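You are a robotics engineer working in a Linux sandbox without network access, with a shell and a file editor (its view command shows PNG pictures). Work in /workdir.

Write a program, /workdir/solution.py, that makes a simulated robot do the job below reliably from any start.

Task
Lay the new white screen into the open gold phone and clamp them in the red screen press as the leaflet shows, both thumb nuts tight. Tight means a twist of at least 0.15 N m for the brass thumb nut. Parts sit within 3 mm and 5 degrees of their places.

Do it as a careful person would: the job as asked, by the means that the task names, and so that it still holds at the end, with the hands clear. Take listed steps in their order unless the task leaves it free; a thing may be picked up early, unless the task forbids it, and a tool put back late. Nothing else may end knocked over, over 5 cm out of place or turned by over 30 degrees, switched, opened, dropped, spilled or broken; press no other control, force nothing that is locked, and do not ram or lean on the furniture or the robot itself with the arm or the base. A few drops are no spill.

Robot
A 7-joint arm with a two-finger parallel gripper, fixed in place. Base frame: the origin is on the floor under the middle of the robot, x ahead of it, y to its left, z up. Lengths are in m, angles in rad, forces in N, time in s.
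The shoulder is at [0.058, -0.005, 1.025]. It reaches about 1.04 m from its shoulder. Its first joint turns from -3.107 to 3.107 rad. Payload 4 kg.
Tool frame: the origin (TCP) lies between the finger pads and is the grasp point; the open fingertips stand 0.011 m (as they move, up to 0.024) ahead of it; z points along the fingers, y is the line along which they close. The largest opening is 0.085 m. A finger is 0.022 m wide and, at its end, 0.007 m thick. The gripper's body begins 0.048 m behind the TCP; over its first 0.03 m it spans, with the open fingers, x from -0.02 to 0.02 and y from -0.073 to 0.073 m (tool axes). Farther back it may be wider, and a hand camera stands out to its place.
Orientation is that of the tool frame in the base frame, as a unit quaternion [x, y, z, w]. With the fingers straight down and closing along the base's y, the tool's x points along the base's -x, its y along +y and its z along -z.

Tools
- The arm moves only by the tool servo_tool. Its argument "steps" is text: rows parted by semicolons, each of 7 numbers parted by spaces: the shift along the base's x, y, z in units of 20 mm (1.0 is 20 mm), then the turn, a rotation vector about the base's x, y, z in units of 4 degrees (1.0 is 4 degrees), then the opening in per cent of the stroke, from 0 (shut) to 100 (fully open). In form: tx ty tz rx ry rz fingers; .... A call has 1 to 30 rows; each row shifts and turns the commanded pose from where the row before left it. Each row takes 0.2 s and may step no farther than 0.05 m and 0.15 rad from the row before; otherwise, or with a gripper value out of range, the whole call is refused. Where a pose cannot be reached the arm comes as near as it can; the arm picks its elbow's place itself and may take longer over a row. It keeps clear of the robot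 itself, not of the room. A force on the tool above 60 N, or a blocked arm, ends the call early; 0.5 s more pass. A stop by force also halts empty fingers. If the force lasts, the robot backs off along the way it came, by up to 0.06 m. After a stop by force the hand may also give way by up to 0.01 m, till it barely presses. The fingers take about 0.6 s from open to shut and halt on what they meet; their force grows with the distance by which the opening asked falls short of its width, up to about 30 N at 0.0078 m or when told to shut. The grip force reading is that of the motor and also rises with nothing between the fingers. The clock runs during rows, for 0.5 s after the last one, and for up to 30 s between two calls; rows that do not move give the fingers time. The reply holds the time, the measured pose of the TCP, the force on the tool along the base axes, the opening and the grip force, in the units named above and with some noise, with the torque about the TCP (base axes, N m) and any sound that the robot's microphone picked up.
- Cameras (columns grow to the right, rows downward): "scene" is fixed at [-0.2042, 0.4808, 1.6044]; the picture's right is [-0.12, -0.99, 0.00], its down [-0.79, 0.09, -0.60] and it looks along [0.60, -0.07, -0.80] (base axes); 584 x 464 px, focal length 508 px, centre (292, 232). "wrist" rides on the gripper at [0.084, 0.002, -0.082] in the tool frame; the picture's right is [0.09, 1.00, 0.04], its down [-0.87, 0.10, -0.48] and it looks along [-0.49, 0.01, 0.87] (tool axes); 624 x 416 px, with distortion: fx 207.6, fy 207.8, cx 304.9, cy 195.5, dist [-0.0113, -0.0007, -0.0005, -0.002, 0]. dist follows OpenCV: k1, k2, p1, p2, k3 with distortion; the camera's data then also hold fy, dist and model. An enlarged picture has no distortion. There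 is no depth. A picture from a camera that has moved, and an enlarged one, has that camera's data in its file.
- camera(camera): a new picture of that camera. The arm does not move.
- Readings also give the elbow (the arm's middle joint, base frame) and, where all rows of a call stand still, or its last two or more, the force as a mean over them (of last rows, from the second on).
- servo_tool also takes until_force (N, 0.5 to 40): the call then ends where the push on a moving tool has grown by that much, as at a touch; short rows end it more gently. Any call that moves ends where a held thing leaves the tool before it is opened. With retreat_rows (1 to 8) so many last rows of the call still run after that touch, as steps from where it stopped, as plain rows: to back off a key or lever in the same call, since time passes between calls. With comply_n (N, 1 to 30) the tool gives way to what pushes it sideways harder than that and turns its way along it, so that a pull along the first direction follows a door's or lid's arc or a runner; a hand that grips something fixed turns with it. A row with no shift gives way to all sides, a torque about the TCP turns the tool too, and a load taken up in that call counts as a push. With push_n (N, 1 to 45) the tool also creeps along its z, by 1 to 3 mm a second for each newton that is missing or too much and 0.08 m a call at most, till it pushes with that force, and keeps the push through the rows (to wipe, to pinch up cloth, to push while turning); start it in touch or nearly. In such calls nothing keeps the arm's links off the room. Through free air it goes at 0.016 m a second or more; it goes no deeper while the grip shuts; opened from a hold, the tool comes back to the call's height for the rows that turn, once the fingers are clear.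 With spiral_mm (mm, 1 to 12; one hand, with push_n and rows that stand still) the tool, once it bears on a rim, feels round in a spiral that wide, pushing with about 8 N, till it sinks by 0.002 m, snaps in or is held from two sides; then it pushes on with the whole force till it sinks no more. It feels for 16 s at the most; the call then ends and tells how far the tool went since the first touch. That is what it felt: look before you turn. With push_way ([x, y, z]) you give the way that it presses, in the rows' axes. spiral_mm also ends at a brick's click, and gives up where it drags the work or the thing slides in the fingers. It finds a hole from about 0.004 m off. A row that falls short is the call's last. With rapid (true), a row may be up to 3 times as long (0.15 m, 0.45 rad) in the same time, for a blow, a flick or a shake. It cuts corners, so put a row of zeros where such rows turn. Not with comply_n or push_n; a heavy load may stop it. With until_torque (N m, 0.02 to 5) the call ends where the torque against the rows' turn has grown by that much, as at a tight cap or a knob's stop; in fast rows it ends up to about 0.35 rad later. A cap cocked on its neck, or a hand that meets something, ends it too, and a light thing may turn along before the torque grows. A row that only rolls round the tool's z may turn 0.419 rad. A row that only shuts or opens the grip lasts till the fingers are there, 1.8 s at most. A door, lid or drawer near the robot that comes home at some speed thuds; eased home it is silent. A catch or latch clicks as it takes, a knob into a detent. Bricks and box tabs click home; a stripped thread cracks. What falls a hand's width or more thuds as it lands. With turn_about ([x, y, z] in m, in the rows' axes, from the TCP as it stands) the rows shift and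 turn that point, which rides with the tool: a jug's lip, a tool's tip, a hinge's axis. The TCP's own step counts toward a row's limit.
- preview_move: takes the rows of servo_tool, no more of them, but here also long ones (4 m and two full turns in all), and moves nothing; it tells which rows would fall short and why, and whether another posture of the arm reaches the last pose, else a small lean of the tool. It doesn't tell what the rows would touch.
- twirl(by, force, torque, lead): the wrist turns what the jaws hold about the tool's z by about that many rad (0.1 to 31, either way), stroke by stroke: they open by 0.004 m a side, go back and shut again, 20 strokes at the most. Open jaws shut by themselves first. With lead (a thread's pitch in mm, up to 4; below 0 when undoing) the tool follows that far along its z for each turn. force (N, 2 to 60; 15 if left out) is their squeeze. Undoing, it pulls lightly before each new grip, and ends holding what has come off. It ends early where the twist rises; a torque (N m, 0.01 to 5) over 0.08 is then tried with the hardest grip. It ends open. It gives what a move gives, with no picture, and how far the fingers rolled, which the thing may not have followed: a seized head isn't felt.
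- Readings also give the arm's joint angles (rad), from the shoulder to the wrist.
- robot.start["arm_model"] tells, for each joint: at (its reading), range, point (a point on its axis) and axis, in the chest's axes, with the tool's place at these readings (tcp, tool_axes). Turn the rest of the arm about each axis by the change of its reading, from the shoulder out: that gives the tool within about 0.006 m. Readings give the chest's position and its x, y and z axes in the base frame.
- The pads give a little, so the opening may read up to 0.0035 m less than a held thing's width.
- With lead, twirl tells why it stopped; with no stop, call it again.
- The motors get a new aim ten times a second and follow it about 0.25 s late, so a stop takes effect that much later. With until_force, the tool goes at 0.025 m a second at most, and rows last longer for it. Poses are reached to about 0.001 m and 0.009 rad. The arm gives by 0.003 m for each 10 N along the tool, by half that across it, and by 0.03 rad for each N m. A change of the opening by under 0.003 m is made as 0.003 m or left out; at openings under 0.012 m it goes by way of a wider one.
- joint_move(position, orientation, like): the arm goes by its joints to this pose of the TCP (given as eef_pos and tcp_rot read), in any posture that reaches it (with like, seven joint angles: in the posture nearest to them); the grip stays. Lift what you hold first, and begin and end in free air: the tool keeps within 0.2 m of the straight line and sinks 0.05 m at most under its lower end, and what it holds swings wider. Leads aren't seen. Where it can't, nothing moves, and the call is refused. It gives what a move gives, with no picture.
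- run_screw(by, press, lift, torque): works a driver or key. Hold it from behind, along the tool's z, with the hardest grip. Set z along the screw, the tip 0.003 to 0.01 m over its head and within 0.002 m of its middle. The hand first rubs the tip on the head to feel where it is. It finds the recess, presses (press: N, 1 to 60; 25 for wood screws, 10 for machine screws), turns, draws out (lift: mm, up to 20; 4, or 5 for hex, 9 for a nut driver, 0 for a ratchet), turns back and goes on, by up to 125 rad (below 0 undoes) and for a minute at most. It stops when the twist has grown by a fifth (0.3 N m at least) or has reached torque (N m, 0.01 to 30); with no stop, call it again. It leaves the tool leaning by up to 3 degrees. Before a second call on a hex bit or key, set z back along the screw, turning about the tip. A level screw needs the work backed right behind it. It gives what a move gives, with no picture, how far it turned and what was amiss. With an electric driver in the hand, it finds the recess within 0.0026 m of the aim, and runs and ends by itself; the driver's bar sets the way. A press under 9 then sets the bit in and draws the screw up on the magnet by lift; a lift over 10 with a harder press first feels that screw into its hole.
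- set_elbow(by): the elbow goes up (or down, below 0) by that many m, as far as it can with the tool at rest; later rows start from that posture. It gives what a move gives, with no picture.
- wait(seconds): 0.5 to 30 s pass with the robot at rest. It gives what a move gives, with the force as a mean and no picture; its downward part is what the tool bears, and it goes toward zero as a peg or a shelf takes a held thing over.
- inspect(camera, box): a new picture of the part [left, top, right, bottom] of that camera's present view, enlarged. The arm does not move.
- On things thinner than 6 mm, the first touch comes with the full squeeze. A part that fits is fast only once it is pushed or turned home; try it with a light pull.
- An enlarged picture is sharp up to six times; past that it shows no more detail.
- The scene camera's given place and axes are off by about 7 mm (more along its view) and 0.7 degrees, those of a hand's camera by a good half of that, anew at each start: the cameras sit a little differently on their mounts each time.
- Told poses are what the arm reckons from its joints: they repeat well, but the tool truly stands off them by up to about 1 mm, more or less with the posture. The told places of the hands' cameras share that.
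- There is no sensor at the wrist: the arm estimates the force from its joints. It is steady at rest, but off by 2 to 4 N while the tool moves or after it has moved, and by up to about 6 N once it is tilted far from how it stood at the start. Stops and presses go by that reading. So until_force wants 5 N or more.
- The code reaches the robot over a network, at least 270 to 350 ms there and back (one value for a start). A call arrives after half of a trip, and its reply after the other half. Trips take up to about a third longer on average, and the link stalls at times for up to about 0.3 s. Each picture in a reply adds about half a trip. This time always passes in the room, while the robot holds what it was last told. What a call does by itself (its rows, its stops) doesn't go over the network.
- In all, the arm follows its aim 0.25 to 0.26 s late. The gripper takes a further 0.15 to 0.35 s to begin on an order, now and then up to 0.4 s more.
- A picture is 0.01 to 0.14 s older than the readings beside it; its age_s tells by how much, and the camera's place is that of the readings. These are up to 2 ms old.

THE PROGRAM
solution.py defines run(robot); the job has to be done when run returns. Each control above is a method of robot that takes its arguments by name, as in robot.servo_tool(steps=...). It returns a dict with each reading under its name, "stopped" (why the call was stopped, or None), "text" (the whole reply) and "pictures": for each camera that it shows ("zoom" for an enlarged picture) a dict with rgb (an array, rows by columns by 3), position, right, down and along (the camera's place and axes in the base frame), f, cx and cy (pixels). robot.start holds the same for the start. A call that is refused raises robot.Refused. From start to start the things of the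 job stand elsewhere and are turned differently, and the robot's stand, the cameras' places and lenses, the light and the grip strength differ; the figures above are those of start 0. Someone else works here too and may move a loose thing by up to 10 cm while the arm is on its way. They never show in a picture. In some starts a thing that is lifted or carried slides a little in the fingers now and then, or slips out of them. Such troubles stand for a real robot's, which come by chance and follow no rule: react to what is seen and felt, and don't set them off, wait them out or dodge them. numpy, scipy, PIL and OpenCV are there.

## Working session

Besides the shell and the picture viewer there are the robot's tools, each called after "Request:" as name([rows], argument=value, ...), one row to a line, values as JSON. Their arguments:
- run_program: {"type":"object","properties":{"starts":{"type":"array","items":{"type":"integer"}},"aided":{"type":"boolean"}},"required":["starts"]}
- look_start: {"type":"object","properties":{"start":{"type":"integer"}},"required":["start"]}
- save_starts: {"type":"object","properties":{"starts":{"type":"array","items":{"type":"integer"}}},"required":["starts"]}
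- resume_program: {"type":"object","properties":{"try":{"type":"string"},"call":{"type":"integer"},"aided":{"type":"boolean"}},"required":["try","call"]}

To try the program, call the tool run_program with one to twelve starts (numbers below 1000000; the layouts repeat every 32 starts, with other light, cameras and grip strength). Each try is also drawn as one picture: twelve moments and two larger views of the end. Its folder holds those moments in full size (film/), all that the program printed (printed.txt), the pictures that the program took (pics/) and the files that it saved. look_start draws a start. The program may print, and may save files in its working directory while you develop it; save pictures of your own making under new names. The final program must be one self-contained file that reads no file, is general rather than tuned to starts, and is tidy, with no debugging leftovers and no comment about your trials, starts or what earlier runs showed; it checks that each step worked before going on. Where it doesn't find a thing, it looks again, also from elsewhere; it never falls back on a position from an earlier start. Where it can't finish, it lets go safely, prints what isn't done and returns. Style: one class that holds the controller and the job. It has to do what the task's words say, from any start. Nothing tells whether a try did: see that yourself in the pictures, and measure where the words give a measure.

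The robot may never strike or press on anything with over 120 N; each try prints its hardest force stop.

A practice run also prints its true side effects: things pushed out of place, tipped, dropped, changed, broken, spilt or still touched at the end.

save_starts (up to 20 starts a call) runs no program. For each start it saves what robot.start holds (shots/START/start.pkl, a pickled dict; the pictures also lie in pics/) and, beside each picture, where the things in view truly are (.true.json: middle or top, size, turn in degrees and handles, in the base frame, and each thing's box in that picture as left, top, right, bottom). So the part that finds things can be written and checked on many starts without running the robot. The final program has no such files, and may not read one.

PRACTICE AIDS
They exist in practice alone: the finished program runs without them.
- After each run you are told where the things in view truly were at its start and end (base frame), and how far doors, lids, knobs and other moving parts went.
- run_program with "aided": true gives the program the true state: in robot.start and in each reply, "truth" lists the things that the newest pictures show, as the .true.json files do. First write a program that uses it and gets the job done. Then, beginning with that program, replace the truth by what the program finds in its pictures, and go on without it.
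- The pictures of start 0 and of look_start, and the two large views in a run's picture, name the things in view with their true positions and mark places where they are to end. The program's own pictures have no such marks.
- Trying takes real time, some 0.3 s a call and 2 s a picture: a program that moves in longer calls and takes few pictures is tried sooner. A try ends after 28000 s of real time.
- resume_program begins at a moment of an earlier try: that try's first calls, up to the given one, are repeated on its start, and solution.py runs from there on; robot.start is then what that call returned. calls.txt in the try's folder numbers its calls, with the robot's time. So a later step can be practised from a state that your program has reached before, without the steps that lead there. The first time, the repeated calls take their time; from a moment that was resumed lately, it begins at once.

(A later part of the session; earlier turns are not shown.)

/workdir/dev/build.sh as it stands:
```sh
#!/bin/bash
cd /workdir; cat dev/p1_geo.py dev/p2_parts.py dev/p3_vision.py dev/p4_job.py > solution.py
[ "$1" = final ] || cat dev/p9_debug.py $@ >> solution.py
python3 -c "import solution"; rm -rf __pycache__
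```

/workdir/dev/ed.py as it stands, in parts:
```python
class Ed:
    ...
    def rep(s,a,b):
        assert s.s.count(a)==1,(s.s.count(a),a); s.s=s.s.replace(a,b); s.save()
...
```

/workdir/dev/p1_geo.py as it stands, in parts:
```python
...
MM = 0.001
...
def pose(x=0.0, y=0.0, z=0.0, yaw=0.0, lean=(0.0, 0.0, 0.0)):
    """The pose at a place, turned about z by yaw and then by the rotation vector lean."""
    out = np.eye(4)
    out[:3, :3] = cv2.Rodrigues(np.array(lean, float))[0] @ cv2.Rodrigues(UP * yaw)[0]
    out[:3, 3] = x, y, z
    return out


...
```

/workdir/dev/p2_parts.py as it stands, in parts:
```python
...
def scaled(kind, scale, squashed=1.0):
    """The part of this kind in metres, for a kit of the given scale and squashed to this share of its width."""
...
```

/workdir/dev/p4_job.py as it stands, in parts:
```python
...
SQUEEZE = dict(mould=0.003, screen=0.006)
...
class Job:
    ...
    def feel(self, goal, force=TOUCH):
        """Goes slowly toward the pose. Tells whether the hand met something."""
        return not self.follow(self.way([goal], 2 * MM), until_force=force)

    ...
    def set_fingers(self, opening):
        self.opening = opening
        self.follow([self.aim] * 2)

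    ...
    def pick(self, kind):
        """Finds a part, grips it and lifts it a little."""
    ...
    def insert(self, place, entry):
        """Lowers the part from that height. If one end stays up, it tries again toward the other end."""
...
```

```bash
cd /workdir && cat dev/p3_vision.py; cat dev/p9_debug.py dev/x0.py dev/x1.py dev/ed.py dev/show.py
```

```text
# ------------------------------------------------------------------------------------------ vision

def camera_pose(picture):
    axes = np.stack([picture['right'], picture['down'], picture['along']], axis=1)
    return pose(*picture['position'], lean=Rotation.from_matrix(axes).as_rotvec())


def view_of(picture, correction):
    """A picture with its camera. The mask 'free' is cleared where something is known to be in the way."""
    rgb = np.asarray(picture['rgb'], np.float32)
    return SimpleNamespace(rgb=rgb, pose=camera_pose(picture) @ correction, f=picture['f'],
                           centre=np.array([picture['cx'] - 0.5, picture['cy']]),
                           free=np.ones(rgb.shape[:2], np.uint8))


def project(view, points):
    local = (points - view.pose[:3, 3]) @ view.pose[:3, :3]
    return local[..., :2] / np.maximum(local[..., 2:], 5 * MM) * view.f + view.centre


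def sample(image, pixels):
    pixels = np.clip(pixels, -9, 9999).astype(np.float32)
    rows = pixels.reshape(len(pixels), -1, 2)
    return cv2.remap(image, rows, None, cv2.INTER_LINEAR).reshape(pixels.shape[:-1] + image.shape[2:])


def in_sight(view, pixels):
    inside = ((pixels > 2) & (pixels < np.array(view.free.shape[::-1]) - 3)).all(axis=-1)
    return inside & (sample(view.free, pixels) > 0)


def hide(view, points):
    """Marks what lies behind the convex body with these corners as not seen."""
    hull = cv2.convexHull(np.clip(project(view, points), -30000, 30000).astype(np.int32))
    cv2.fillConvexPoly(view.free, hull, 0)


def showing(view, edges, frame):
    """Those of a part's edge points that the part itself does not hide."""
    to_eye = carried(inverse(frame), view.pose[:3, 3]) - edges[:, :3]
    angle = np.arctan2((to_eye * edges[:, 3:6]).sum(axis=1), abs(to_eye[:, 2])) / DEG
    return edges[(angle >= edges[:, 9]) & (angle <= edges[:, 10])]


def search(view, part, middle, reach, turns, cell, count=8):
    """The best places for the part's outline in the level plane through middle, as (score, pose).

    The picture is redrawn on that plane, and the directions of its edges are matched with the outline
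    in each of the given turns. reach is how far from middle the part may lie, along middle's x and y.
    """
    half = np.ceil((np.array(reach) + 0.6 * np.hypot(*part.size[:2]) + 8 * MM) / cell).astype(int)
    xs, ys = np.meshgrid(np.arange(-half[0], half[0] + 1) * cell, np.arange(-half[1], half[1] + 1) * cell)
    pixels = project(view, carried(middle, np.dstack([xs, ys, 0 * xs])))
    eye = carried(inverse(middle), view.pose[:3, 3])
    smooth = cv2.GaussianBlur(view.rgb, (0, 0), max(0.4, 0.5 * cell * view.f / np.linalg.norm(eye)))
    plane = cv2.GaussianBlur(np.log(sample(smooth, pixels) + 15), (0, 0), 0.8)
    slope = (cv2.Sobel(plane, cv2.CV_32F, 1, 0) + 1j * cv2.Sobel(plane, cv2.CV_32F, 0, 1)) / 8
    field = (slope ** 2).sum(axis=2) / ((abs(slope) ** 2).sum(axis=2) + 0.03 ** 2)
    field *= ndimage.binary_erosion(in_sight(view, pixels), iterations=2)
    padded = [fft.next_fast_len(n) for n in field.shape]
    spectrum = fft.fft2(field, padded)
    best, which = np.full(field.shape, -1.0), np.zeros(field.shape, int)
    for index, turn in enumerate(turns):
        points = showing(view, part.outline, middle @ turn)
        pair = [carried(turn, points[:, :3] + shift * np.cross(UP, points[:, 3:6])) for shift in (0, 0.1 * MM)]
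        at, beside = [eye + (end - eye) * eye[2] / (eye[2] - end[:, 2:]) for end in pair]
        normal = (beside - at)[:, 1] - 1j * (beside - at)[:, 0]
        stencil = np.zeros(padded, np.complex64)
        cells = np.round(at[:, 1::-1] / cell).astype(int) % padded
        np.add.at(stencil, tuple(cells.T), (normal / abs(normal)) ** 2 / len(points))
        score = fft.ifft2(spectrum * fft.fft2(stencil).conj()).real[:field.shape[0], :field.shape[1]]
        which[score > best] = index
        best = np.maximum(best, score)
    best[(abs(xs) > reach[0]) | (abs(ys) > reach[1])] = -1
    found = []
    for _ in range(count):
        peak = np.unravel_index(best.argmax(), best.shape)
        if best[peak] < 0.3:
            break
        found.append((best[peak], middle @ pose(xs[peak], ys[peak]) @ turns[which[peak]]))
        best[np.hypot(xs - xs[peak], ys - ys[peak]) < 4 * cell] = -1
    return found


def match_edges(view, edges, frame, reach):
    """Looks across each edge point of a part, as far as reach, for the edge in the picture."""
    edges = showing(view, edges, frame)
    at = project(view, carried(frame, edges[:, :3]))
    seen = in_sight(view, at)
    if seen.sum() < 6:
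        return None
    edges, at = edges[seen], at[seen]
    points = carried(frame, edges[:, :3])
    along = project(view, points + 0.1 * MM * np.cross(UP, edges[:, 3:6]) @ frame[:3, :3].T) - at
    along /= np.linalg.norm(along, axis=1, keepdims=True)
    normal = along[:, ::-1] * (-1, 1)
    per_metre = view.f / carried(inverse(view.pose), points)[:, 2]
    span = np.clip(reach * per_metre, 2.0, 60.0)
    steps = np.arange(-np.ceil(span.max()) - 3, np.ceil(span.max()) + 3.1, 0.5)
    line = at[:, None] + steps[:, None] * normal[:, None]
    profile = sum(sample(view.rgb, line + side * along[:, None]) for side in (-2, -1, 0, 1, 2)) / 5
    fall = -2 * ndimage.gaussian_filter1d(profile, 1.6, axis=1, order=1, mode='nearest')
    colour = edges[:, None, 6:9]
    strength = np.where(colour.any(axis=2), (fall * colour).sum(axis=2), np.linalg.norm(fall, axis=2))
    peaks = (strength == ndimage.maximum_filter1d(strength, 5, axis=1)) & in_sight(view, line)
    merit = np.sqrt(np.maximum(strength, 0)) * peaks * np.maximum(1 - (steps / span[:, None] / 1.3) ** 2, 0)
    rows, pick = np.arange(len(at)), np.clip(merit.argmax(axis=1), 1, len(steps) - 2)
    before, peak, after = (strength[rows, pick + i] for i in (-1, 0, 1))
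    offset = steps[pick] + np.clip(0.25 * (after - before) / np.maximum(2 * peak - before - after, 1e-6), -0.5, 0.5)
    weight = np.clip((peak - 1.0) / 3.0, 0, 1) * (merit[rows, pick] > 0)
    return SimpleNamespace(view=view, points=edges[:, :3], pixels=at + offset[:, None] * normal, normal=normal,
                           weight=weight, span=span, slack=np.maximum(0.8, 0.25 * MM * per_metre),
                           share=seen.mean())


def misfit(match, frame):
    """How many pixels each matched edge lies from where the pose puts it."""
    return ((project(match.view, carried(frame, match.points)) - match.pixels) * match.normal).sum(axis=1)


def fit(views, edges, guess, freedom, reach=2.5 * MM):
    """The pose near the guess at which the edges lie on those in the views, and the share that does.

    freedom tells how far each of the pose's six numbers may be from the guess.
    """
    step = np.zeros(6)
    for shrink in (1.0, 0.7, 0.45, 0.3, 0.2):
        matches = [match_edges(view, edges, guess @ from_step(step), reach * shrink) for view in views]
        matches = [match for match in matches if match]
        if not matches:
            return guess, 0.0

        def errors(at, matches=matches):
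            frame = guess @ from_step(at)
            return np.concatenate([misfit(match, frame) for match in matches])

        weight = np.concatenate([match.weight for match in matches])
        span = np.concatenate([match.span for match in matches])
        error = errors(step)
        slopes = np.stack([(errors(step + nudge) - error) / 1e-5 for nudge in np.eye(6) * 1e-5], axis=1)
        for _ in range(4):
            weighted = slopes.T * weight / (1 + (error / (0.3 * span)) ** 2) / span ** 2
            stiffness = 1 / np.square(freedom)
            step = step - np.linalg.solve(weighted @ slopes + np.diag(stiffness), weighted @ error + stiffness * step)
            error = errors(step)
    good = (abs(error) < np.concatenate([match.slack for match in matches])) & (weight > 0.2)
    return guess @ from_step(step), good.mean() * min(1.0, 2 * max(match.share for match in matches))


def looks_like(view, part, frame):
    """Whether the face in this pose has the part's colours."""
    length, width = part.size[:2]
    if part.round:
        rim = inner = ring(0.7 * width / MM, 0, ANY)[:, :3] * MM
    else:
        rim, inner = (rails(0.7 * length / MM, share * width / MM, 0, ANY)[:, :3] * MM for share in (0.96, 0.5))
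    pixels = project(view, carried(frame, np.stack([rim, inner])))
    seen = in_sight(view, pixels).all(axis=0)
    if seen.mean() < 0.3:
        return False
    rim, inner = sample(view.rgb, pixels)[:, seen] + 1
    red, green, blue = inner.T
    even = inner.sum(axis=1) > 0.7 * rim.sum(axis=1)
    pale = (inner.min(axis=1) > 0.6 * inner.max(axis=1)) & (green > 1.4 * np.percentile(view.rgb[::6, ::6, 1], 5))
    tests = dict(red=red > 1.6 * np.maximum(green, blue), green=(green > 1.25 * red) & (green > 1.05 * blue),
                 blue=(blue > 1.35 * red) & (blue > 1.05 * green), yellow=(red > 1.5 * blue) & (green > 1.3 * blue),
                 brass=(np.minimum(red, green) > 1.2 * blue) | (red > 240),
                 framed=~even, silver=even & pale, white=pale)
    return tests[part.colour].mean() > 0.6


def attitudes(part):
    """Sets of ways in which a part may lie. A nut easily comes to lean on something."""
    step = 15 * DEG if part.round else 0.004 / part.size[0]
    level = [pose(yaw=yaw) for yaw in np.arange(0, part.symmetry, step)]
    leaning = [pose(yaw=yaw * DEG) @ pose(lean=(tilt * DEG, 0, 0)) for tilt in (25, 42) for yaw in range(0, 360, 15)]
    return [level, leaning] if part.kind == 'nut' else [level]


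def sighting(views, part, guess, reach=2.5 * MM):
    """The part fitted to the views: its pose, and the share of its edges that bear the pose out."""
    give = 0.012 / part.size[0]
    starts = [guess @ pose(yaw=yaw * DEG) for yaw in ((0, 10, 20) if part.kind == 'nut' else (0,))]
    fits = [fit(views, part.edges, start, (0.03, 0.03, 0.03, give, give, 2 * give), reach) for start in starts]
    frame, share = max(fits, key=lambda result: result[1])
    return SimpleNamespace(part=part, pose=frame, share=share * looks_like(views[-1], part, frame))


def spot(view, part, middle, reach, turn_sets, count):
    """Sightings of the part near middle, best first."""
    cell = 0.9 * MM if part.round else 1.6 * MM
    rough = [frame for turns in turn_sets for _, frame in search(view, part, middle, reach, turns, cell, count)]
    found = [sighting([view], part, frame, 2 * cell) for frame in rough if looks_like(view, part, frame)]
    return sorted((each for each in found if each.share > 0.6), key=lambda each: -each.share)




# ======================================================================= development appendix
import pickle as _pk, traceback as _tb, time as _time
np.set_printoptions(suppress=True, precision=1, linewidth=200)
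_F=[None]; _V=[]; _N=[0]; _T={}
def _log(*a):
    print(f'[{_N[0]}]',*a,file=_F[0],flush=True)
def _s(F): return as_step(F)*[1e3,1e3,1e3,57.3,57.3,57.3]
def _rel(j,F):
    L=inverse(j.press)@F; l=lean_of(L[:3,2]); return np.r_[L[:3,3]*1e3,l[:2]/DEG,yaw_of(pose(lean=-l)@L)/DEG]
class _R:
    def __init__(s,r): s.r=r; s.start=r.start; s.Refused=r.Refused
    def __getattr__(s,n):
        def f(**k):
            o=getattr(s.r,n)(**k); _N[0]+=1
            if 'eef_pos' in o:
                print(f"      .{_N[0]} {n} {({a:b for a,b in k.items() if a!='steps'}) or ''} t{o['clock']} p{np.array(o['eef_pos'])*1e3} F{o['wrist_force']} M{o['moment']} w{o['width']*1e3:.1f} g{o['grip_force']} j7 {o['joint angles'][6]}",file=_F[0])
                extra=[l for l in o['text'].split('\n') if l.split(':')[0] not in('clock','eef_pos','tcp_rot','wrist_force','moment','width','grip_force','joint angles','elbow','chest position','chest axes',"joints allow a turn about the tool's z of")]
                if (o['stopped'] and 'as much as was asked' not in o['stopped']) or n!='servo_tool' or 'sound' in o['text'] or 'heard' in o['text']: _log('   >',' / '.join(extra).replace("the force on the tool changed by as much as was asked; the commanded pose now lies on the row's line, as far along as the tool got",'force')[:500],'|',o['stopped'] if n!='servo_tool' else '')
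            return o
        return f
def _wrap(name,after):
    orig=getattr(Job,name)
    def f(j,*a,**k):
        if name in('lay','pick','fit_nut','bring'): _T[_N[0]]=_pk.dumps({a:b for a,b in vars(j).items() if a not in('robot','reading')}); _log('--',name,*[x for x in a if isinstance(x,(str,int))])
        try: o=orig(j,*a,**k)
        except RuntimeError as e:
            if not getattr(e,'seen',0): _log('FAIL',name,e); e.seen=1
            raise
        t=after(j,o,*a,**k)
        if t is not None: _log(name,*t)
        return o
    setattr(Job,name,f)
def _keep(j,v,*a,**k):
    _V.append(dict(n=_N[0],rgb=v.rgb.astype(np.uint8),pose=v.pose.copy(),f=v.f,centre=v.centre,free=v.free,press=j.press,scale=j.scale,tool=j.tool,w=j.reading['width'],fits=[]))
def _it(j,i):
    if i is None: return 'None'
    _V[-1]['fits'].append((i.part.kind,i.pose)); return f'{i.part.kind} {_rel(j,i.pose)} q{i.share:.2f}'
def _held(j,o):
    F=j.tool@j.held.pose; _V[-1]['fits'].append((j.held.part.kind,F)); v=SimpleNamespace(**_V[-1]); v.rgb=v.rgb.astype(np.float32)
    L=inverse(pose(z=fingertip(j.reading['width']))@FINGERS_DOWN)@j.held.pose; l=lean_of(L[:3,2])
    return j.held.part.kind,np.r_[L[:3,3]*1e3,l[:2]/DEG,yaw_of(pose(lean=-l)@L)/DEG],f"q{sighting([v],j.held.part,F).share:.2f} w{j.reading['width']*1e3:.1f}/{j.held.part.size[1]*1e3:.1f}"
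_wrap('look',_keep)
_wrap('calibrate',lambda j,o:(_s(j.correction),j.press[:3,3]*1e3,round(yaw_of(j.press)/DEG,2),round(j.scale,4)))
_wrap('match_press',lambda j,o,*a:None if o else ('none',))
_wrap('survey',lambda j,o,*a,**k:(a,*['\n        '+_it(j,i) for i in j.loose]))
_wrap('measure',lambda j,o,*a,**k:(_it(j,o[0]),))
_wrap('measure_held',_held)
_wrap('feel',lambda j,o,*a,**k:(_rel(j,j.tool@j.held.pose),o,j.reading['wrist_force']) if j.held else None)
_wrap('rub',lambda j,o,*a,**k:(_rel(j,j.tool@j.held.pose),j.reading['wrist_force']))
for _n in ('lay','pick','grip','fit_nut','bring'): _wrap(_n,lambda *a,**k:None)
def run(robot):
    _F[0]=open('dbg.txt','w'); t0=_time.process_time(); j=Job(_R(robot))
    try: j.run()
    except Exception: _log(_tb.format_exc()); print(_tb.format_exc()[-90:])
    _log('END',j.reading['clock'],'cpu',round(_time.process_time()-t0)); _F[0].close(); _pk.dump(_V,open('views.pkl','wb')); _T[_N[0]]=_pk.dumps({a:b for a,b in vars(j).items() if a not in('robot','reading')}); _pk.dump(_T,open('states.pkl','wb'))
def _load(j,name,n): vars(j).update(_pk.loads(_pk.load(open(f'/workdir/runs/{name}/states.pkl','rb'))[n])); _N[0]=n
_init=Job.__init__
def _i(j,r):
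    if 'wrist' not in r.start['pictures']: r.start['pictures']['wrist']=r.r.camera(camera='wrist')['pictures']['wrist']
    if 'eef_pos' not in r.start: r.start.update({k:v for k,v in r.r.wait(seconds=.5).items() if k!='pictures'})
    _init(j,r)
Job.__init__=_i
def _x(j):
    _load(j,'012_start0',66); r=j.robot
    def st(top):
        w=j.reading['width']; return f"w{w*1e3:.1f} g{j.reading['grip_force']} d{(top-j.tool[2,3]+fingertip(w))*1e3:.1f} Fz{j.reading['wrist_force'][2]}"
    R=lambda z:j.press@pose(-.155,-.055,z,90*DEG)@FINGERS_DOWN
    j.opening=.012; j.travel(R(.04)); j.feel(R(0.01)); top=j.tool[2,3]-fingertip(j.reading['width']); _log('riser',(top-j.press[2,3])*1e3)
    W=.036
    for d in (5,3,2,1.5,1,.5):
        j.opening=W+.015; j.move(R(.025)); j.move(R(top-j.press[2,3]+fingertip(W)-d*MM)); a=st(top); j.set_fingers(W-.008); _log('RISER',d,a,'|',st(top))
        if d==5: W=j.reading['width']
        j.set_fingers(W+.015)
    j.rise(.04)
    item=j.take_from_list('screen'); part=item.part
    G=lambda depth:min((item.pose@pose(0,0,fingertip(part.size[1])-depth*MM,y)@FINGERS_DOWN for y in (0,np.pi)),key=j.strain)
    j.opening=part.size[1]+.012; j.travel(G(-30)); j.feel(G(5)); j.set_fingers(part.size[1]-.006); j.rise(.03)
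    j.move(pose(*(j.press[:3,:3]@[-.095,0,0]))@j.aim); j.feel(pose(z=-.05)@j.aim); item.pose=pose(*(j.press[:3,:3]@[-.095,0,-.012]))@item.pose; j.release()
    for depth,steps in ((2.7,(-6,)),(3.5,(-6,)),(2.7,(3.5,0,-3.5,-7)),(4.5,(-6,)),(2,(-6,)),(2,(3.5,0,-3.5,-7))):
        j.opening=part.size[1]+.02
        j.travel(G(-30)); item=j.measure(item)[0]; g=G(depth)
        j.opening=part.size[1]+.01; j.move(g@pose(z=-.008)); j.feel(g); o=[]
        for s in (10,*steps):
            if s!=10: j.set_fingers(part.size[1]+s*MM)
            o.append(st(item.pose[2,3]))
        j.rise(.006); o.append(st(item.pose[2,3])); j.move(g)
        _log('TRIAL',depth,' | '.join(o)); j.release()
Job.run=_x
class Ed:
    def __init__(s,f): s.f=f'/workdir/dev/{f}.py'; s.s=open(s.f).read()
    def rep(s,a,b):
        assert s.s.count(a)==1,(s.s.count(a),a); s.s=s.s.replace(a,b); s.save()
    def cut(s,a,b,new=''):
        i=s.s.index(a); j=s.s.index(b,i+1) if b else len(s.s); s.s=s.s[:i]+new+s.s[j:]; s.save()
    def save(s): open(s.f,'w').write(s.s)
import sys; sys.path.insert(0,'/workdir/dev')
from util import *
V=pickle.load(open(glob.glob(f'runs/{sys.argv[1]}/views.pkl')[-1],'rb')); ims=[]
want=[int(a) for a in sys.argv[2:] if a.isdigit()]
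for d in V:
    if d['n'] not in want: continue
    v=SimpleNamespace(**d); v.rgb=v.rgb.astype(np.float32); im=overlay(v,None,None)
    for kind,F in d['fits'] if 'raw' not in sys.argv else []:
        uv=(project(v,carried(F,showing(v,scaled(kind,v.scale).edges,F)[:,:3]))+.5)*2-.5
        for p in uv: cv2.circle(im,tuple(int(x) for x in np.clip(p*16,-1e6,1e6)),28,(255,0,255),-1,cv2.LINE_AA,4)
    cv2.putText(im,str(d['n']),(10,40),0,1.3,(255,255,0),3); ims.append(im)
mont(ims,n=min(len(ims),2 if len(ims)<5 else 3),size=(1248,828) if len(ims)==1 else (624,414) if len(ims)<5 else (500,332))
```

```bash
cd /workdir && sed -n '/\.10[0-9] /,$p' runs/014_start0/dbg.txt | cut -c1-260 | head -50
```

```text
      .100 servo_tool  t191.7 p[103.  726.5 787.1] F[0.1, -0.1, -0.9] M[0.05, -0.07, -0.22] w64.8 g0.1 j7 -0.946
      .101 servo_tool  t193.3 p[103.1 726.2 811.6] F[-0.6, -0.6, 0.2] M[0.01, 0.05, -0.03] w64.8 g0.1 j7 -0.942
      .102 servo_tool  t195.0 p[ 99.7 729.6 812.4] F[0.6, -0.6, 0.2] M[0.01, 0.08, -0.06] w72.8 g0.0 j7 -0.937
[103] measure screen [-399.3  -26.5  -13.5   -0.    -5.8   78. ] q0.99
      .104 servo_tool  t197.3 p[ 99.2 728.  810.4] F[0.1, -1.0, -0.6] M[0.19, 0.09, 0.02] w62.9 g0.1 j7 -0.941
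      .105 servo_tool {'until_force': 6.0} t201.2 p[101.  721.2 789.3] F[0.1, -0.6, 0.7] M[0.19, -0.01, -0.03] w62.9 g0.0 j7 -0.956
      .106 servo_tool  t202.8 p[100.9 721.3 790.1] F[0.0, -0.6, 0.2] M[0.12, -0.06, -0.05] w46.7 g0.1 j7 -0.956
      .107 servo_tool  t204.5 p[100.6 702.5 794.1] F[-0.4, 0.2, -1.3] M[-0.05, -0.09, -0.13] w46.7 g0.1 j7 -0.883
      .108 servo_tool  t206.4 p[101.5 715.2 789.1] F[1.4, 0.1, 0.1] M[0.1, 0.1, -0.13] w46.7 g0.1 j7 -0.948
[108] TRIAL 2.7 w62.9 g0.0 d-3.2 Fz0.7 | w46.7 g0.1 d-0.7 Fz0.2 | w46.7 g0.1 d-4.7 Fz-1.3
      .109 servo_tool  t208.0 p[101.3 715.2 789.3] F[1.4, 0.3, 0.1] M[0.12, 0.09, -0.13] w58.0 g0.0 j7 -0.951
      .110 servo_tool  t210.2 p[ 99.7 714.3 813.5] F[0.0, -0.3, -0.3] M[0.23, -0.04, -0.04] w58.0 g0.0 j7 -0.953
      .111 servo_tool  t211.8 p[100.  714.4 813.7] F[-0.5, -0.6, 0.0] M[0.26, -0.11, -0.01] w72.8 g0.2 j7 -0.949
[112] measure screen [-399.1  -26.3  -13.2   -0.1   -6.    78. ] q0.98
      .113 servo_tool  t214.0 p[100.5 715.5 808.5] F[0.0, -0.5, 1.3] M[0.21, -0.01, 0.03] w62.9 g0.1 j7 -0.951
      .114 servo_tool {'until_force': 6.0} t216.0 p[100.8 716.1 802.6] F[-0.2, -0.2, 0.1] M[0.21, 0.02, -0.03] w62.9 g0.0 j7 -0.951
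      .115 servo_tool  t217.6 p[100.8 716.2 802.7] F[-0.1, -0.2, 0.0] M[0.21, 0.05, -0.01] w46.7 g0.0 j7 -0.951
      .116 servo_tool  t219.1 p[ 99.8 696.9 806.7] F[0.8, -0.2, -0.3] M[0.14, 0.1, 0.01] w46.7 g0.0 j7 -0.853
      .117 servo_tool  t220.6 p[100.8 712.7 793.8] F[-0.6, 0.0, 0.2] M[0.06, -0.07, -0.13] w46.7 g0.1 j7 -0.949
[117] TRIAL 3.5 w62.9 g0.0 d-16.1 Fz0.1 | w46.7 g0.0 d-12.9 Fz0.0 | w46.7 g0.0 d-16.9 Fz-0.3
      .118 servo_tool  t222.3 p[100.9 712.8 794.3] F[-0.6, 0.0, 0.2] M[0.05, -0.05, -0.13] w58.0 g0.1 j7 -0.949
      .119 servo_tool  t224.4 p[ 98.8 712.5 818.6] F[0.3, -2.1, 0.7] M[0.31, -0.02, -0.12] w58.0 g0.0 j7 -0.951
      .120 servo_tool  t226.0 p[ 98.8 712.4 819. ] F[0.3, -1.7, 0.5] M[0.26, 0.0, -0.15] w72.8 g0.1 j7 -0.951
[121] measure screen [-399.   -26.2  -13.4   -0.    -6.    78. ] q0.99
      .122 servo_tool  t228.1 p[ 99.  713.2 815.5] F[0.1, -1.2, 0.8] M[0.19, 0.03, -0.08] w62.9 g0.1 j7 -0.953
      .123 servo_tool {'until_force': 6.0} t230.3 p[ 99.6 714.4 808. ] F[0.0, 0.2, 1.0] M[-0.01, 0.05, -0.07] w62.9 g0.0 j7 -0.953
      .124 servo_tool  t231.9 p[100.  714.4 808.2] F[-0.1, 0.3, 0.3] M[-0.03, 0.06, -0.05] w56.8 g0.1 j7 -0.942
      .125 servo_tool  t233.2 p[100.  714.4 808.1] F[-0.2, 0.3, 0.3] M[-0.02, 0.05, -0.07] w52.8 g0.1 j7 -0.942
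      .126 servo_tool  t234.4 p[100.  714.4 808.1] F[-0.2, 0.3, 0.3] M[-0.03, 0.07, -0.06] w50.0 g0.0 j7 -0.942
      .127 servo_tool  t235.6 p[100.  714.4 808.1] F[-0.2, 0.3, 0.3] M[-0.02, 0.04, -0.06] w46.0 g0.0 j7 -0.942
      .128 servo_tool  t237.2 p[ 99.7 694.  811.2] F[-0.4, -0.4, -0.3] M[0.15, -0.1, 0.05] w46.0 g0.0 j7 -0.794
      .129 servo_tool  t239.0 p[101.3 712.8 795.9] F[-0.1, -1.1, -0.9] M[0.16, -0.1, -0.05] w46.0 g0.1 j7 -0.941
[129] TRIAL 2.7 w62.9 g0.0 d-21.7 Fz1.0 | w56.8 g0.1 d-20.5 Fz0.3 | w52.8 g0.1 d-19.6 Fz0.3 | w50.0 g0.0 d-19.1 Fz0.3 | w46.0 g0.0 d-18.4 Fz0.3 | w46.0 g0.0 d-21.5 Fz-0.3
      .130 servo_tool  t240.6 p[101.2 712.7 795.8] F[-0.3, -0.5, -0.5] M[0.06, -0.04, 0.0] w58.0 g0.1 j7 -0.944
      .131 servo_tool  t242.8 p[ 98.7 711.7 821. ] F[0.5, -1.8, -0.8] M[0.36, -0.05, -0.01] w58.0 g0.0 j7 -0.951
      .132 servo_tool  t244.3 p[ 99.8 711.7 820.7] F[0.2, -1.8, -0.4] M[0.36, 0.0, -0.05] w72.8 g0.1 j7 -0.949
[133] measure screen [-398.9  -26.2  -13.4   -0.    -6.    78. ] q0.98
      .134 servo_tool  t246.4 p[ 99.6 712.3 817.1] F[0.4, -1.6, 0.4] M[0.39, -0.04, -0.06] w62.9 g0.0 j7 -0.951
      .135 servo_tool {'until_force': 6.0} t248.8 p[100.6 713.9 807. ] F[-0.1, -0.4, 0.2] M[0.17, -0.16, 0.02] w62.9 g0.1 j7 -0.951
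      .136 servo_tool  t250.4 p[100.9 714.3 807. ] F[0.3, -0.7, 0.5] M[0.19, -0.1, 0.01] w46.7 g0.1 j7 -0.949
      .137 servo_tool  t252.0 p[100.  694.9 810.9] F[-0.1, -0.3, 0.7] M[0.13, -0.14, -0.17] w46.7 g0.1 j7 -0.763
      .138 servo_tool  t253.8 p[101.7 712.7 794.3] F[-0.4, 0.2, -0.2] M[0.05, -0.13, 0.0] w46.7 g0.1 j7 -0.942
[138] TRIAL 4.5 w62.9 g0.1 d-20.8 Fz0.2 | w46.7 g0.1 d-17.4 Fz0.5 | w46.7 g0.1 d-21.3 Fz0.7
      .139 servo_tool  t255.4 p[101.4 712.8 794.4] F[-0.3, 0.3, -0.4] M[0.05, -0.15, -0.03] w58.0 g0.1 j7 -0.942
      .140 servo_tool  t257.5 p[ 99.1 712.3 819.5] F[0.5, -1.1, -0.3] M[0.17, 0.03, -0.06] w58.0 g0.2 j7 -0.946
      .141 servo_tool  t259.0 p[ 99.1 712.3 819.3] F[0.5, -1.2, -0.3] M[0.17, 0.0, -0.05] w72.8 g0.1 j7 -0.946
[142] measure screen [-398.9  -26.2  -13.4   -0.    -6.    78. ] q0.99
      .143 servo_tool  t261.1 p[ 99.1 713.1 816.1] F[0.6, 0.0, 0.6] M[0.0, 0.04, 0.02] w62.9 g0.1 j7 -0.948
      .144 servo_tool {'until_force': 6.0} t263.2 p[100.1 714.2 808.3] F[0.3, 0.1, 0.0] M[0.12, 0.07, -0.04] w62.9 g0.0 j7 -0.949
      .145 servo_tool  t264.8 p[100.4 714.2 808.5] F[0.4, 0.1, 0.0] M[0.13, 0.1, -0.06] w46.7 g0.1 j7 -0.949
```

```bash
cd /workdir && cat > /tmp/e.py <<'E'
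import sys; sys.path.insert(0,'/workdir/dev')
from ed import Ed
e=Ed('p2_parts')
e.rep("(120.8, 53.6, 2.7), 3.1,","(120.8, 53.6, 2.7), 5.0,")
e.rep("(128.7, 59, 6.3), 5.2,","(128.7, 59, 6.3), 6.5,")
e.rep("(23.1, 23.1, 5.2), 4.4,","(23.1, 23.1, 5.2), 5.2,")
e=Ed('p4_job')
e.rep("""        if self.feel(grasp):
            raise RuntimeError('something is in the way of the fingers')
        self.set_fingers(part.size[1] - SQUEEZE.get(part.kind, 0.009))
""","""        self.feel(grasp)
        if np.linalg.norm((self.tool - grasp)[:3, 3]) > 2.5 * MM:
            raise RuntimeError('the fingers do not get round it')
        self.set_fingers(part.size[1] + 1 * MM)
        self.set_fingers(part.size[1] - SQUEEZE.get(part.kind, 0.009))
""")
E
python3 /tmp/e.py && dev/build.sh
```

```text
(no output)
```

Request:
run_program(starts=[0], aided=true)

```text
start 0: the program ran to its end; ended at 272 s after 142 calls; force stops 0; side effects: none; picture: runs/015_start0/film.png
truly, at the start (base frame, m): green silicone mould middle [0.275, 0.553, 0.779], turned 45.0 degrees; open gold phone middle [0.482, 0.322, 0.777], turned 61.0 degrees; new white screen middle [0.156, 0.675, 0.775], turned 33.0 degrees; blue foam pad middle [0.197, 0.607, 0.778], turned 23.0 degrees; silver pressure plate middle [0.549, 0.275, 0.777], turned -128.0 degrees; yellow cross bar middle [0.344, 0.403, 0.778], turned -45.0 degrees; white washer middle [0.624, 0.26, 0.776], turned -36.0 degrees; white washer middle [0.651, 0.224, 0.776], turned 120.0 degrees; brass thumb nut middle [0.666, 0.325, 0.769], turned -169.0 degrees; brass thumb nut middle [0.613, 0.086, 0.769], turned -10.0 degrees; water bottle cap middle [0.773, 0.27, 0.928], turned -43.0 degrees; water bottle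 middle [0.773, 0.27, 0.847], turned -43.0 degrees
truly, at the end (base frame, m): green silicone mould middle [0.404, 0.463, 0.787], turned 135.0 degrees; open gold phone middle [0.404, 0.463, 0.792], turned -45.0 degrees; blue foam pad middle [0.405, 0.464, 0.801], turned -45.0 degrees; silver pressure plate middle [0.549, 0.275, 0.777], turned -128.0 degrees; yellow cross bar middle [0.344, 0.403, 0.778], turned -45.0 degrees; white washer middle [0.624, 0.259, 0.776], turned -36.0 degrees; white washer middle [0.651, 0.224, 0.776], turned 120.0 degrees; brass thumb nut middle [0.666, 0.325, 0.769], turned -169.0 degrees; brass thumb nut middle [0.613, 0.086, 0.769], turned -10.0 degrees; red screen press middle [0.404, 0.464, 0.806], turned -45.0 degrees; long black board middle [0.384, 0.443, 0.768], turned -45.0 degrees; leaflet middle [0.493, 0.602, 0.894], turned -45.0 degrees; screen cloth middle [0.735, 0.409, 0.762], its own corners [[0.627, 0.407, 0.762], [0.734, 0.305, 0.762], [0.838, 0.41, 0.762], [0.731, 0.511, 0.762]], 100% lying open; white phone middle [0.271, 0.811, 0.765], turned 45.0 degrees; battery tester middle [0.568, 0.818, 0.802], turned -45.0 degrees; warming plate switch middle [0.41, 0.865, 0.801], turned to -14.0 degrees (shut -14.0, open 14.0)
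truly, parts that move: UV lamp start key slides from 0 (shut) to 1 (open) mm: -0 at the start, -0 to -0 on the way, -0 at the end; warming plate dial turns from 0 (shut) to 180 (open) degrees: 106.6 at the start, 106.6 to 106.6 on the way, 106.6 at the end; warming plate switch turns from -14 (shut) to 14 (open) degrees: -14 at the start, -14 to -14 on the way, -14 at the end; UV lamp drawer slides from 0 (shut) to 154 (open) mm: 0 at the start, 0 to 0 on the way, 0 at the end
lay
    raise RuntimeError('it is not in its place')
RuntimeError: it is not in its place
```

```bash
cd /workdir && grep -v '^      \.' runs/015_start0/dbg.txt | cut -c1-200 | sed -n '12,80p'
```

```text
        nut [ 414.8 -120.1   -4.9   -1.8    0.3   37.8] q0.97 
        washer [343.3   3.1   1.8   3.9  -3.3   0. ] q0.92 
        nut [282.9  86.   -5.2  -1.   -0.4 161.5] q0.92
[26] measure mould [-154.5  -27.8    3.3   -0.2   -0.    90. ] q0.94
[28] measure mould [-154.7  -27.3    2.7   -0.4   -0.1   90. ] q0.99
[34] measure_held mould [ 8.8 -0.3 10.4 -0.1 -0.2  0.2] q0.99 w61.9/62.2
[34] -- bring
[36] measure_held mould [ 8.5 -0.  10.6 -0.1 -0.1  0.1] q0.98 w61.9/62.2
[39] feel [  -0.     0.4   11.1    0.1    0.1 -179.7] True [0.2, -0.4, 0.5]
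[40] measure_held mould [ 8.1  0.  10.9 -0.4  0.6  0.2] q0.91 w61.9/62.2
[42] feel [ -0.9  -0.3  11.7  -0.   -0.2 179.9] True [-0.2, -0.7, 1.1]
[43] rub [ -0.8  -0.3  11.4   0.2  -0.3 180. ] [-0.3, -1.0, 4.5]
[44] feel [ -0.8  -0.3  11.4   0.1  -0.2 180. ] False [-1.3, -2.5, 9.0]
[45] measure_held mould [ 7.7  0.2 11.  -0.3 -0.2  0. ] q0.92 w61.9/62.2
[48] measure mould [ -0.8  -0.2  11.2  -0.    0.3 179.9] q0.91
[48] -- lay phone
[48] -- pick phone
[50] measure phone [155.3 -45.9   0.4   0.    0.  105.6] q1.00
[52] measure phone [155.4 -45.9   0.    0.1  -0.  105.6] q0.99
[58] measure_held phone [-0.8 -0.3  6.   0.1  0.   0.1] q0.98 w56.8/57.2
[58] -- bring
[60] measure_held phone [-0.3 -0.5  6.5 -0.   0.   0.1] q0.99 w56.8/57.2
[62] measure_held phone [-0.3  0.1  6.1 -0.   0.   0. ] q0.99 w56.8/57.2
[65] feel [-0.5  0.6 17.3  0.2  0.  -0.1] True [-0.1, -1.5, 0.9]
[66] rub [-0.6  0.2 16.2 -0.1  0.3 -0. ] [0.9, -0.6, -1.0]
[67] feel [-0.3  0.1 13.9 -0.   0.  -0.1] True [0.7, -1.1, 0.1]
[68] measure_held phone [-0.2  0.2  6.2  0.  -0.1  0.1] q0.99 w56.8/57.2
[71] measure phone [-0.3 -0.2 14.2 -0.  -0.  -0.1] q1.00
[71] -- lay screen
[71] -- pick screen
[73] measure screen [-325.6  -24.8   -4.4   -0.    -0.1   78. ] q0.96
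[75] measure screen [-325.5  -25.    -4.4   -0.    -0.1   78. ] q0.92
[81] measure_held screen [-0.1 -0.3  4.9 -0.1 -0.1 -0. ] q1.00 w53.6/53.6
[81] -- bring
[83] measure_held screen [-0.1 -0.3  5.2  0.1 -0.2 -0.1] q1.00 w53.6/53.6
[86] feel [ 0.6 -0.4 19.   0.  -0.1 -0.2] True [0.0, -0.2, 0.0]
[87] rub [ 0.2 -0.4 18.9 -0.1 -0.2  0.1] [0.0, -0.6, 3.1]
[88] feel [ 0.1 -0.9 18.9 -0.1 -0.2  0.3] True [-0.4, -0.9, 0.3]
[89] rub [ 0.1  0.6 18.9  0.1 -0.2  0.3] [1.4, 0.0, 2.1]
[90] feel [ 0.4  0.2 18.9 -0.1  0.2 -0.2] True [0.8, 0.0, 0.7]
[91] rub [-0.3  0.7 18.8  0.1  0.1 -0.1] [1.6, 0.9, 2.8]
[92] feel [-0.3  0.3 18.9  0.   0.2 -0.1] True [0.9, 1.5, 1.5]
[93] measure_held screen [ 0.1 -0.1  5.  -0.1 -0.2 -0.1] q1.00 w53.6/53.6
[95] feel [ 1.2 -0.5 18.5  0.  -0.2  0.2] True [-0.3, -0.3, 2.1]
[96] rub [ 0.1 -0.2 18.5 -0.1 -0.3  0.3] [0.6, -0.2, 5.3]
[97] feel [ 0.1 -0.4 18.6 -0.2 -0.1  0.1] True [0.8, -0.5, 2.3]
[98] rub [ 1.   0.8 18.5  0.1 -0.1  0.1] [0.8, 0.2, 3.3]
[99] feel [ 1.1  0.3 18.7  0.1 -0.1  0.1] True [1.4, 0.8, 0.4]
[100] rub [ 0.8  0.7 18.5  0.1 -0.1  0.1] [2.6, 2.1, 2.8]
[101] feel [ 0.8  0.6 18.6 -0.  -0.1  0.1] True [1.3, 1.0, 0.2]
[102] measure_held screen [ 0.  -0.2  4.8 -0.1 -0.1  0. ] q0.97 w53.6/53.6
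[104] feel [ 0.7 -0.8 18.4 -0.1  0.  -0.3] True [0.6, -0.9, 0.8]
[105] rub [-0.  -0.5 18.4 -0.2  0.4 -0.3] [0.6, 0.6, 2.3]
[106] feel [ 0.1 -0.9 18.5 -0.2  0.4 -0.3] True [0.0, -0.5, 1.2]
[107] rub [ 0.5  0.8 18.3  0.1  0.3 -0.3] [1.3, 0.5, 3.2]
[108] feel [ 0.6  0.3 18.5  0.1 -0.   0.3] True [0.7, 0.9, 1.8]
[109] rub [ 1.3 -0.3 18.5 -0.  -0.1  0.3] [1.4, 0.2, 4.6]
[110] feel [ 1.5 -0.7 18.5 -0.2 -0.2 -0. ] True [-0.1, -0.6, 1.8]
[111] measure_held screen [-0.2 -0.1  4.7 -0.  -0.   0.1] q1.00 w53.6/53.6
[113] feel [-0.8  0.6 18.1 -0.  -0.   0. ] True [0.0, -0.3, 1.1]
[114] rub [-0.7  0.4 18.1 -0.   0.1  0. ] [1.1, 1.5, 2.3]
[115] feel [-0.6  0.4 18.1 -0.1 -0.1  0. ] True [0.8, 0.3, 1.6]
[116] rub [-0.8  0.7 18.1  0.3  0.2  0. ] [1.2, 0.7, 3.3]
[117] feel [-0.8  0.7 18.2  0.2  0.3  0. ] True [-0.1, -0.1, 1.2]
[118] rub [-0.8  0.8 18.   0.3  0.2  0. ] [1.1, 1.2, 2.6]
[119] feel [-0.8  0.7 18.  -0.3 -0.   0. ] True [-0.2, 0.5, -0.1]
[120] measure_held screen [-0.   0.2  5.2  0.  -0.2  0. ] q0.97 w53.6/53.6
[123] measure screen [ 0.3 -1.3 15.2 -0.   0.3 -0. ] q1.00
[123] -- lay pad
```

```bash
cd /workdir && grep -v '^      \.' runs/015_start0/dbg.txt | cut -c1-200 | sed -n '81,92p'; python3 dev/show.py 015_start0 48 71 123 142
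```

```text
[123] -- pick pad
[125] measure pad [-248.2  -45.4    1.2    1.    -0.2   68.1] q1.00
[127] measure pad [-247.9  -44.5    1.4    0.    -0.    68.1] q1.00
[133] measure_held pad [ 0.7 -0.3  7.  -0.4 -0.1  0.1] q1.00 w49.6/49.6
[133] -- bring
[135] measure_held pad [ 0.  -0.4  6.9 -0.1 -0.3  0.1] q0.90 w49.6/49.6
[138] feel [-0.6  0.7 23.9  0.2 -0.2  0.3] False [0.4, -1.5, 5.4]
[139] measure_held pad [ 0.7  0.2  7.4 -0.4 -0.6  0.1] q0.98 w50.0/49.6
[142] measure None
[142] FAIL lay it is not in its place
[142] Traceback (most recent call last):
  File "solution.py", line 952, in run
```

View /workdir/v/a.png

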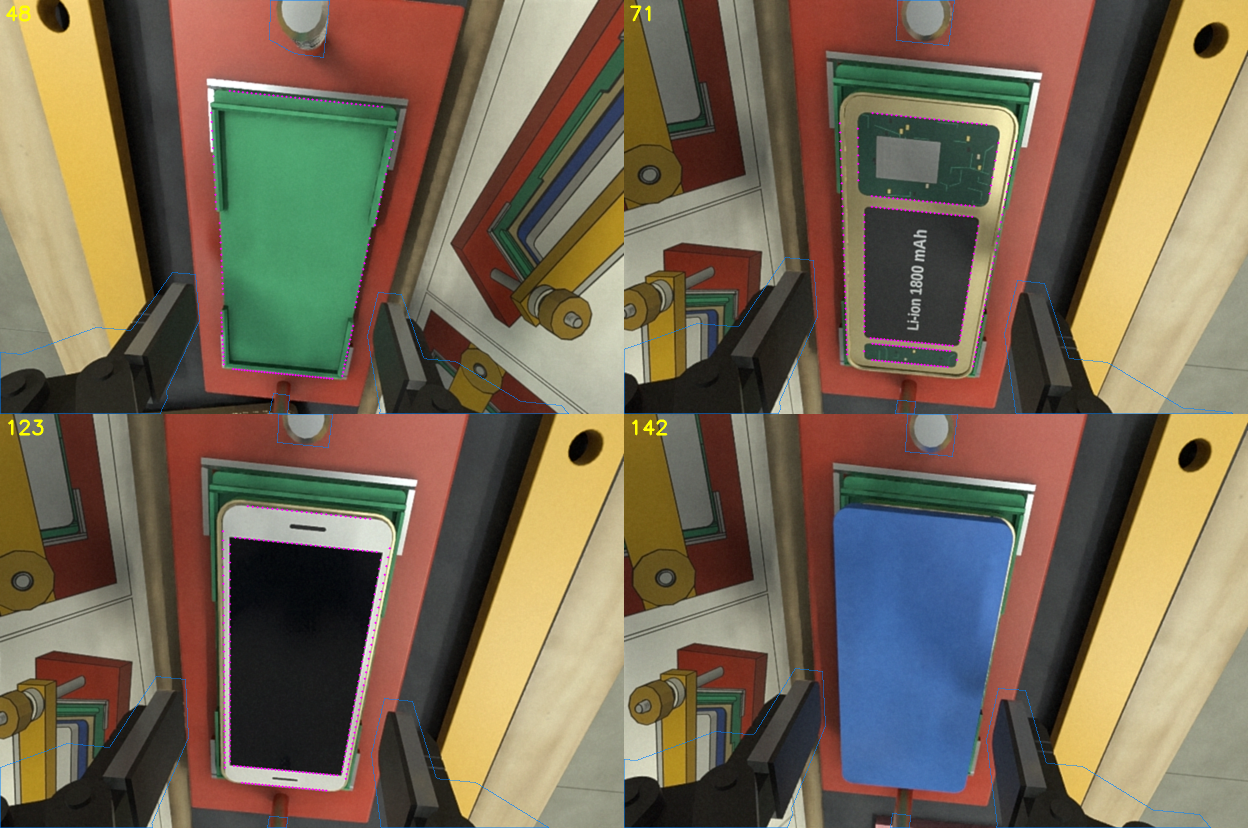

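```bash
cd /workdir && cat > /tmp/e.py <<'E'
import sys; sys.path.insert(0,'/workdir/dev')
from ed import Ed
e=Ed('p4_job')
e.rep("STACK = dict(mould=10.2, phone=13.6, screen=15.2, pad=23.5, plate=29.8, bar=38.2)","STACK = dict(mould=10.8, phone=14.1, screen=15.3, pad=23.8, plate=30.1, bar=38.5)")
e.rep("""        self.pick(kind)
        part = self.held.part
        on_stud""","""        self.pick(kind)
        part = scaled(kind, self.scale)
        on_stud""")
e.rep("""        else:
            self.insert(place, entry)
""","""        else:
            self.insert(pose(z=part.depth - 1 * MM) @ place if kind == 'screen' else place, entry)
""")
E
python3 /tmp/e.py && dev/build.sh
```

```text
(no output)
```

Request:
run_program(starts=[0], aided=true)

```text
start 0: the program ran to its end; ended at 375 s after 213 calls; force stops 0; side effects: none; picture: runs/016_start0/film.png
truly, at the start (base frame, m): green silicone mould middle [0.275, 0.553, 0.779], turned 45.0 degrees; open gold phone middle [0.482, 0.322, 0.777], turned 61.0 degrees; new white screen middle [0.156, 0.675, 0.775], turned 33.0 degrees; blue foam pad middle [0.197, 0.607, 0.778], turned 23.0 degrees; silver pressure plate middle [0.549, 0.275, 0.777], turned -128.0 degrees; yellow cross bar middle [0.344, 0.403, 0.778], turned -45.0 degrees; white washer middle [0.624, 0.26, 0.776], turned -36.0 degrees; white washer middle [0.651, 0.224, 0.776], turned 120.0 degrees; brass thumb nut middle [0.666, 0.325, 0.769], turned -169.0 degrees; brass thumb nut middle [0.613, 0.086, 0.769], turned -10.0 degrees; water bottle cap middle [0.773, 0.27, 0.928], turned -43.0 degrees; water bottle middle [0.773, 0.27, 0.847], turned -43.0 degrees
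truly, at the end (base frame, m): green silicone mould middle [0.405, 0.464, 0.787], turned 135.0 degrees; open gold phone middle [0.405, 0.464, 0.792], turned -45.0 degrees; blue foam pad middle [0.405, 0.464, 0.801], turned -45.0 degrees; silver pressure plate middle [0.404, 0.464, 0.808], turned -44.0 degrees; yellow cross bar middle [0.405, 0.464, 0.815], turned -45.0 degrees; white washer middle [0.466, 0.403, 0.822], turned -37.0 degrees; white washer middle [0.343, 0.526, 0.822], turned 122.0 degrees; brass thumb nut middle [0.666, 0.325, 0.769], turned -169.0 degrees; white phone middle [0.271, 0.811, 0.765], turned 45.0 degrees; long black board middle [0.384, 0.444, 0.768], turned -45.0 degrees; red screen press middle [0.404, 0.464, 0.806], turned -45.0 degrees; leaflet middle [0.493, 0.602, 0.894], turned -45.0 degrees; warming plate dial middle [0.363, 0.902, 0.801], turned to 106.6 degrees (shut 0.0, open 180.0); charger lead middle [0.261, 0.937, 0.765]; warming plate switch middle [0.41, 0.865, 0.801], turned to -14.0 degrees (shut -14.0, open 14.0); charger lead plug middle [0.185, 0.958, 0.765], turned 75.0 degrees
truly, parts that move: UV lamp start key slides from 0 (shut) to 1 (open) mm: -0 at the start, -0 to -0 on the way, -0 at the end; warming plate dial turns from 0 (shut) to 180 (open) degrees: 106.6 at the start, 106.6 to 106.6 on the way, 106.6 at the end; warming plate switch turns from -14 (shut) to 14 (open) degrees: -14 at the start, -14 to -14 on the way, -14 at the end; UV lamp drawer slides from 0 (shut) to 154 (open) mm: 0 at the start, 0 to 0 on the way, 0 at the end; ultrasonic bath start key slides from 0 (shut) to 1 (open) mm: -0 at the start, -0 to -0 on the way, -0 at the end
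    raise RuntimeError('it could not be measured')
RuntimeError: it could not be measured
```

```bash
cd /workdir && grep -v '^      \.' runs/016_start0/dbg.txt | cut -c1-200 | sed -n '/lay pad/,/Traceback/p'
```

```text
[83] -- lay pad
[83] -- pick pad
[85] measure pad [-247.9  -44.8    1.4    0.1    0.    68.1] q1.00
[87] measure pad [-247.9  -44.8    1.5    0.1   -0.1   68.1] q1.00
[93] measure_held pad [ 0.4 -0.4  7.7  0.   0.1  0. ] q1.00 w50.0/50.3
[93] -- bring
[95] measure_held pad [ 0.6 -0.   7.8  0.3 -0.2  0. ] q0.98 w50.0/50.3
[98] feel [ 0.5  0.5 24.5  0.2  0.2  0.2] False [0.0, -1.1, 5.8]
[99] measure_held pad [ 0.2 -0.2  7.6 -0.  -0.7 -0. ] q1.00 w50.3/50.3
[102] measure pad [-0.   0.6 24.3 -0.  -0.2  0.1] q0.98
[102] -- lay plate
[102] -- pick plate
[104] measure plate [235.6 -31.8  -0.9   0.1  -0.2  96.9] q1.00
[106] measure plate [235.4 -31.9  -0.6   0.2   0.1  96.9] q1.00
[112] measure_held plate [-0.2 -0.3  6.9 -0.4  0.2  0.1] q0.99 w58.7/59.2
[112] -- bring
[114] measure_held plate [-0.2 -0.2  7.3 -0.3  0.3  0. ] q0.99 w58.7/59.2
[117] feel [   0.     0.6   30.7    0.2    0.  -179.6] True [0.6, -1.1, 2.2]
[118] measure_held plate [-0.1 -0.3  6.9 -0.1  0.4  0. ] q1.00 w58.7/59.2
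[121] measure plate [  -0.1    0.6   30.3   -0.2   -0.  -179.6] q1.00
[121] -- lay bar
[121] -- pick bar
[123] measure bar [   0.   -85.4    2.    -0.2    0.5 -180. ] q1.00
[125] measure bar [  -0.1  -85.5    1.7   -0.1    0.3 -180. ] q1.00
[131] measure_held bar [-0.  -0.   6.2 -0.3  0.1  0. ] q0.96 w25.3/25.3
[131] -- bring
[133] measure_held bar [ 0.6 -0.2  5.4 -0.4  0.5  0. ] q0.90 w25.3/25.3
[135] measure_held bar [ 0.5  0.3  5.4 -0.4  0.5  0. ] q0.89 w25.3/25.3
[138] feel [  0.4  -0.3  64.6  -0.1  -0.1 179.8] False [0.0, 0.1, -1.0]
[139] measure_held bar [ 0.5 -0.2  6.  -0.6  0.5  0.1] q0.90 w25.3/25.3
[140] feel [   0.1    1.    37.8    0.1    0.1 -180. ] False [-0.3, -1.3, 3.6]
[143] measure bar [  0.4   0.7  38.2   0.4  -0.3 180. ] q0.92
[143] -- lay washer
[143] -- pick washer
[145] measure washer [344.2   4.7  -1.4   0.3  -0.3  45. ] q1.00
[147] measure washer [344.    4.8  -1.5   0.2  -0.2  45. ] q1.00
[153] measure_held washer [  0.2  -0.6   4.7   0.5  -0.2 -15.1] q1.00 w22.4/23.2
[153] -- bring
[155] measure_held washer [ -0.1  -0.1   5.    0.5  -0.1 -15.1] q0.98 w22.0/23.2
[158] feel [-86.9   0.6  61.6   0.1   0.1  45. ] False [0.7, -1.2, 0.1]
[159] measure_held washer [ -0.2  -0.2   4.9   0.6   0.  -15.1] q0.83 w22.0/23.2
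[160] feel [-87.    0.7  43.6   0.1   0.1  45. ] False [0.5, -1.7, 3.6]
[163] measure washer [-87.    0.8  44.3   0.1   0.1  45. ] q0.94
[163] -- lay washer
[163] -- pick washer
[165] measure washer [299.8  10.9  -1.4   0.    0.   45. ] q1.00
[167] measure washer [299.8  11.   -1.6   0.   -0.   45. ] q1.00
[173] measure_held washer [ -0.9  -0.6   4.5  -0.3   0.2 -29.8] q0.91 w21.7/23.2
[173] -- bring
[175] measure_held washer [ -0.6  -0.4   4.4  -0.5  -0.  -29.8] q0.91 w21.7/23.2
[178] feel [86.4 -0.1 61.7  0.1  0.2 45. ] False [0.4, -1.0, 0.7]
[179] measure_held washer [  0.   -0.1   5.4  -0.5  -0.3 -29.8] q0.63 w21.7/23.2
[180] feel [86.4  0.9 44.   0.1 -0.1 45. ] False [0.5, -1.3, 5.9]
[183] measure washer [86.1  0.5 43.9 -0.1  0.1 45. ] q0.91
[183] -- pick nut
[185] measure nut [ 414.8 -119.9   -4.5   -0.4    0.5   49.8] q1.00
[187] measure None
[193] survey () 
        nut [ 415.5 -120.    -6.4   -2.4    0.    37.8] q0.97 
        nut [282.8  87.   -5.8   0.5   0.5  10.6] q0.92
[195] measure nut [ 414.8 -119.6   -4.7   -0.5    0.3   49.8] q1.00
[197] measure None
[203] survey () 
        nut [ 415.2 -120.2   -5.8   -2.1    0.4   37.6] q0.96 
        nut [282.7  85.9  -3.9  -0.7  -1.1  12. ] q0.92
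[205] measure nut [ 414.7 -119.7   -4.8   -0.5    0.3   49.7] q1.00
[207] measure None
[213] survey () 
        nut [ 415.2 -119.9   -6.1   -2.1    0.4   37.2] q0.98 
        nut [282.6  86.8  -4.9  -0.2  -1.6  10.8] q0.94
[213] FAIL pick it could not be measured
[213] Traceback (most recent call last):
```

```bash
cd /workdir && python3 dev/show.py 016_start0 143 183 185 187
```

```text
(no output)
```

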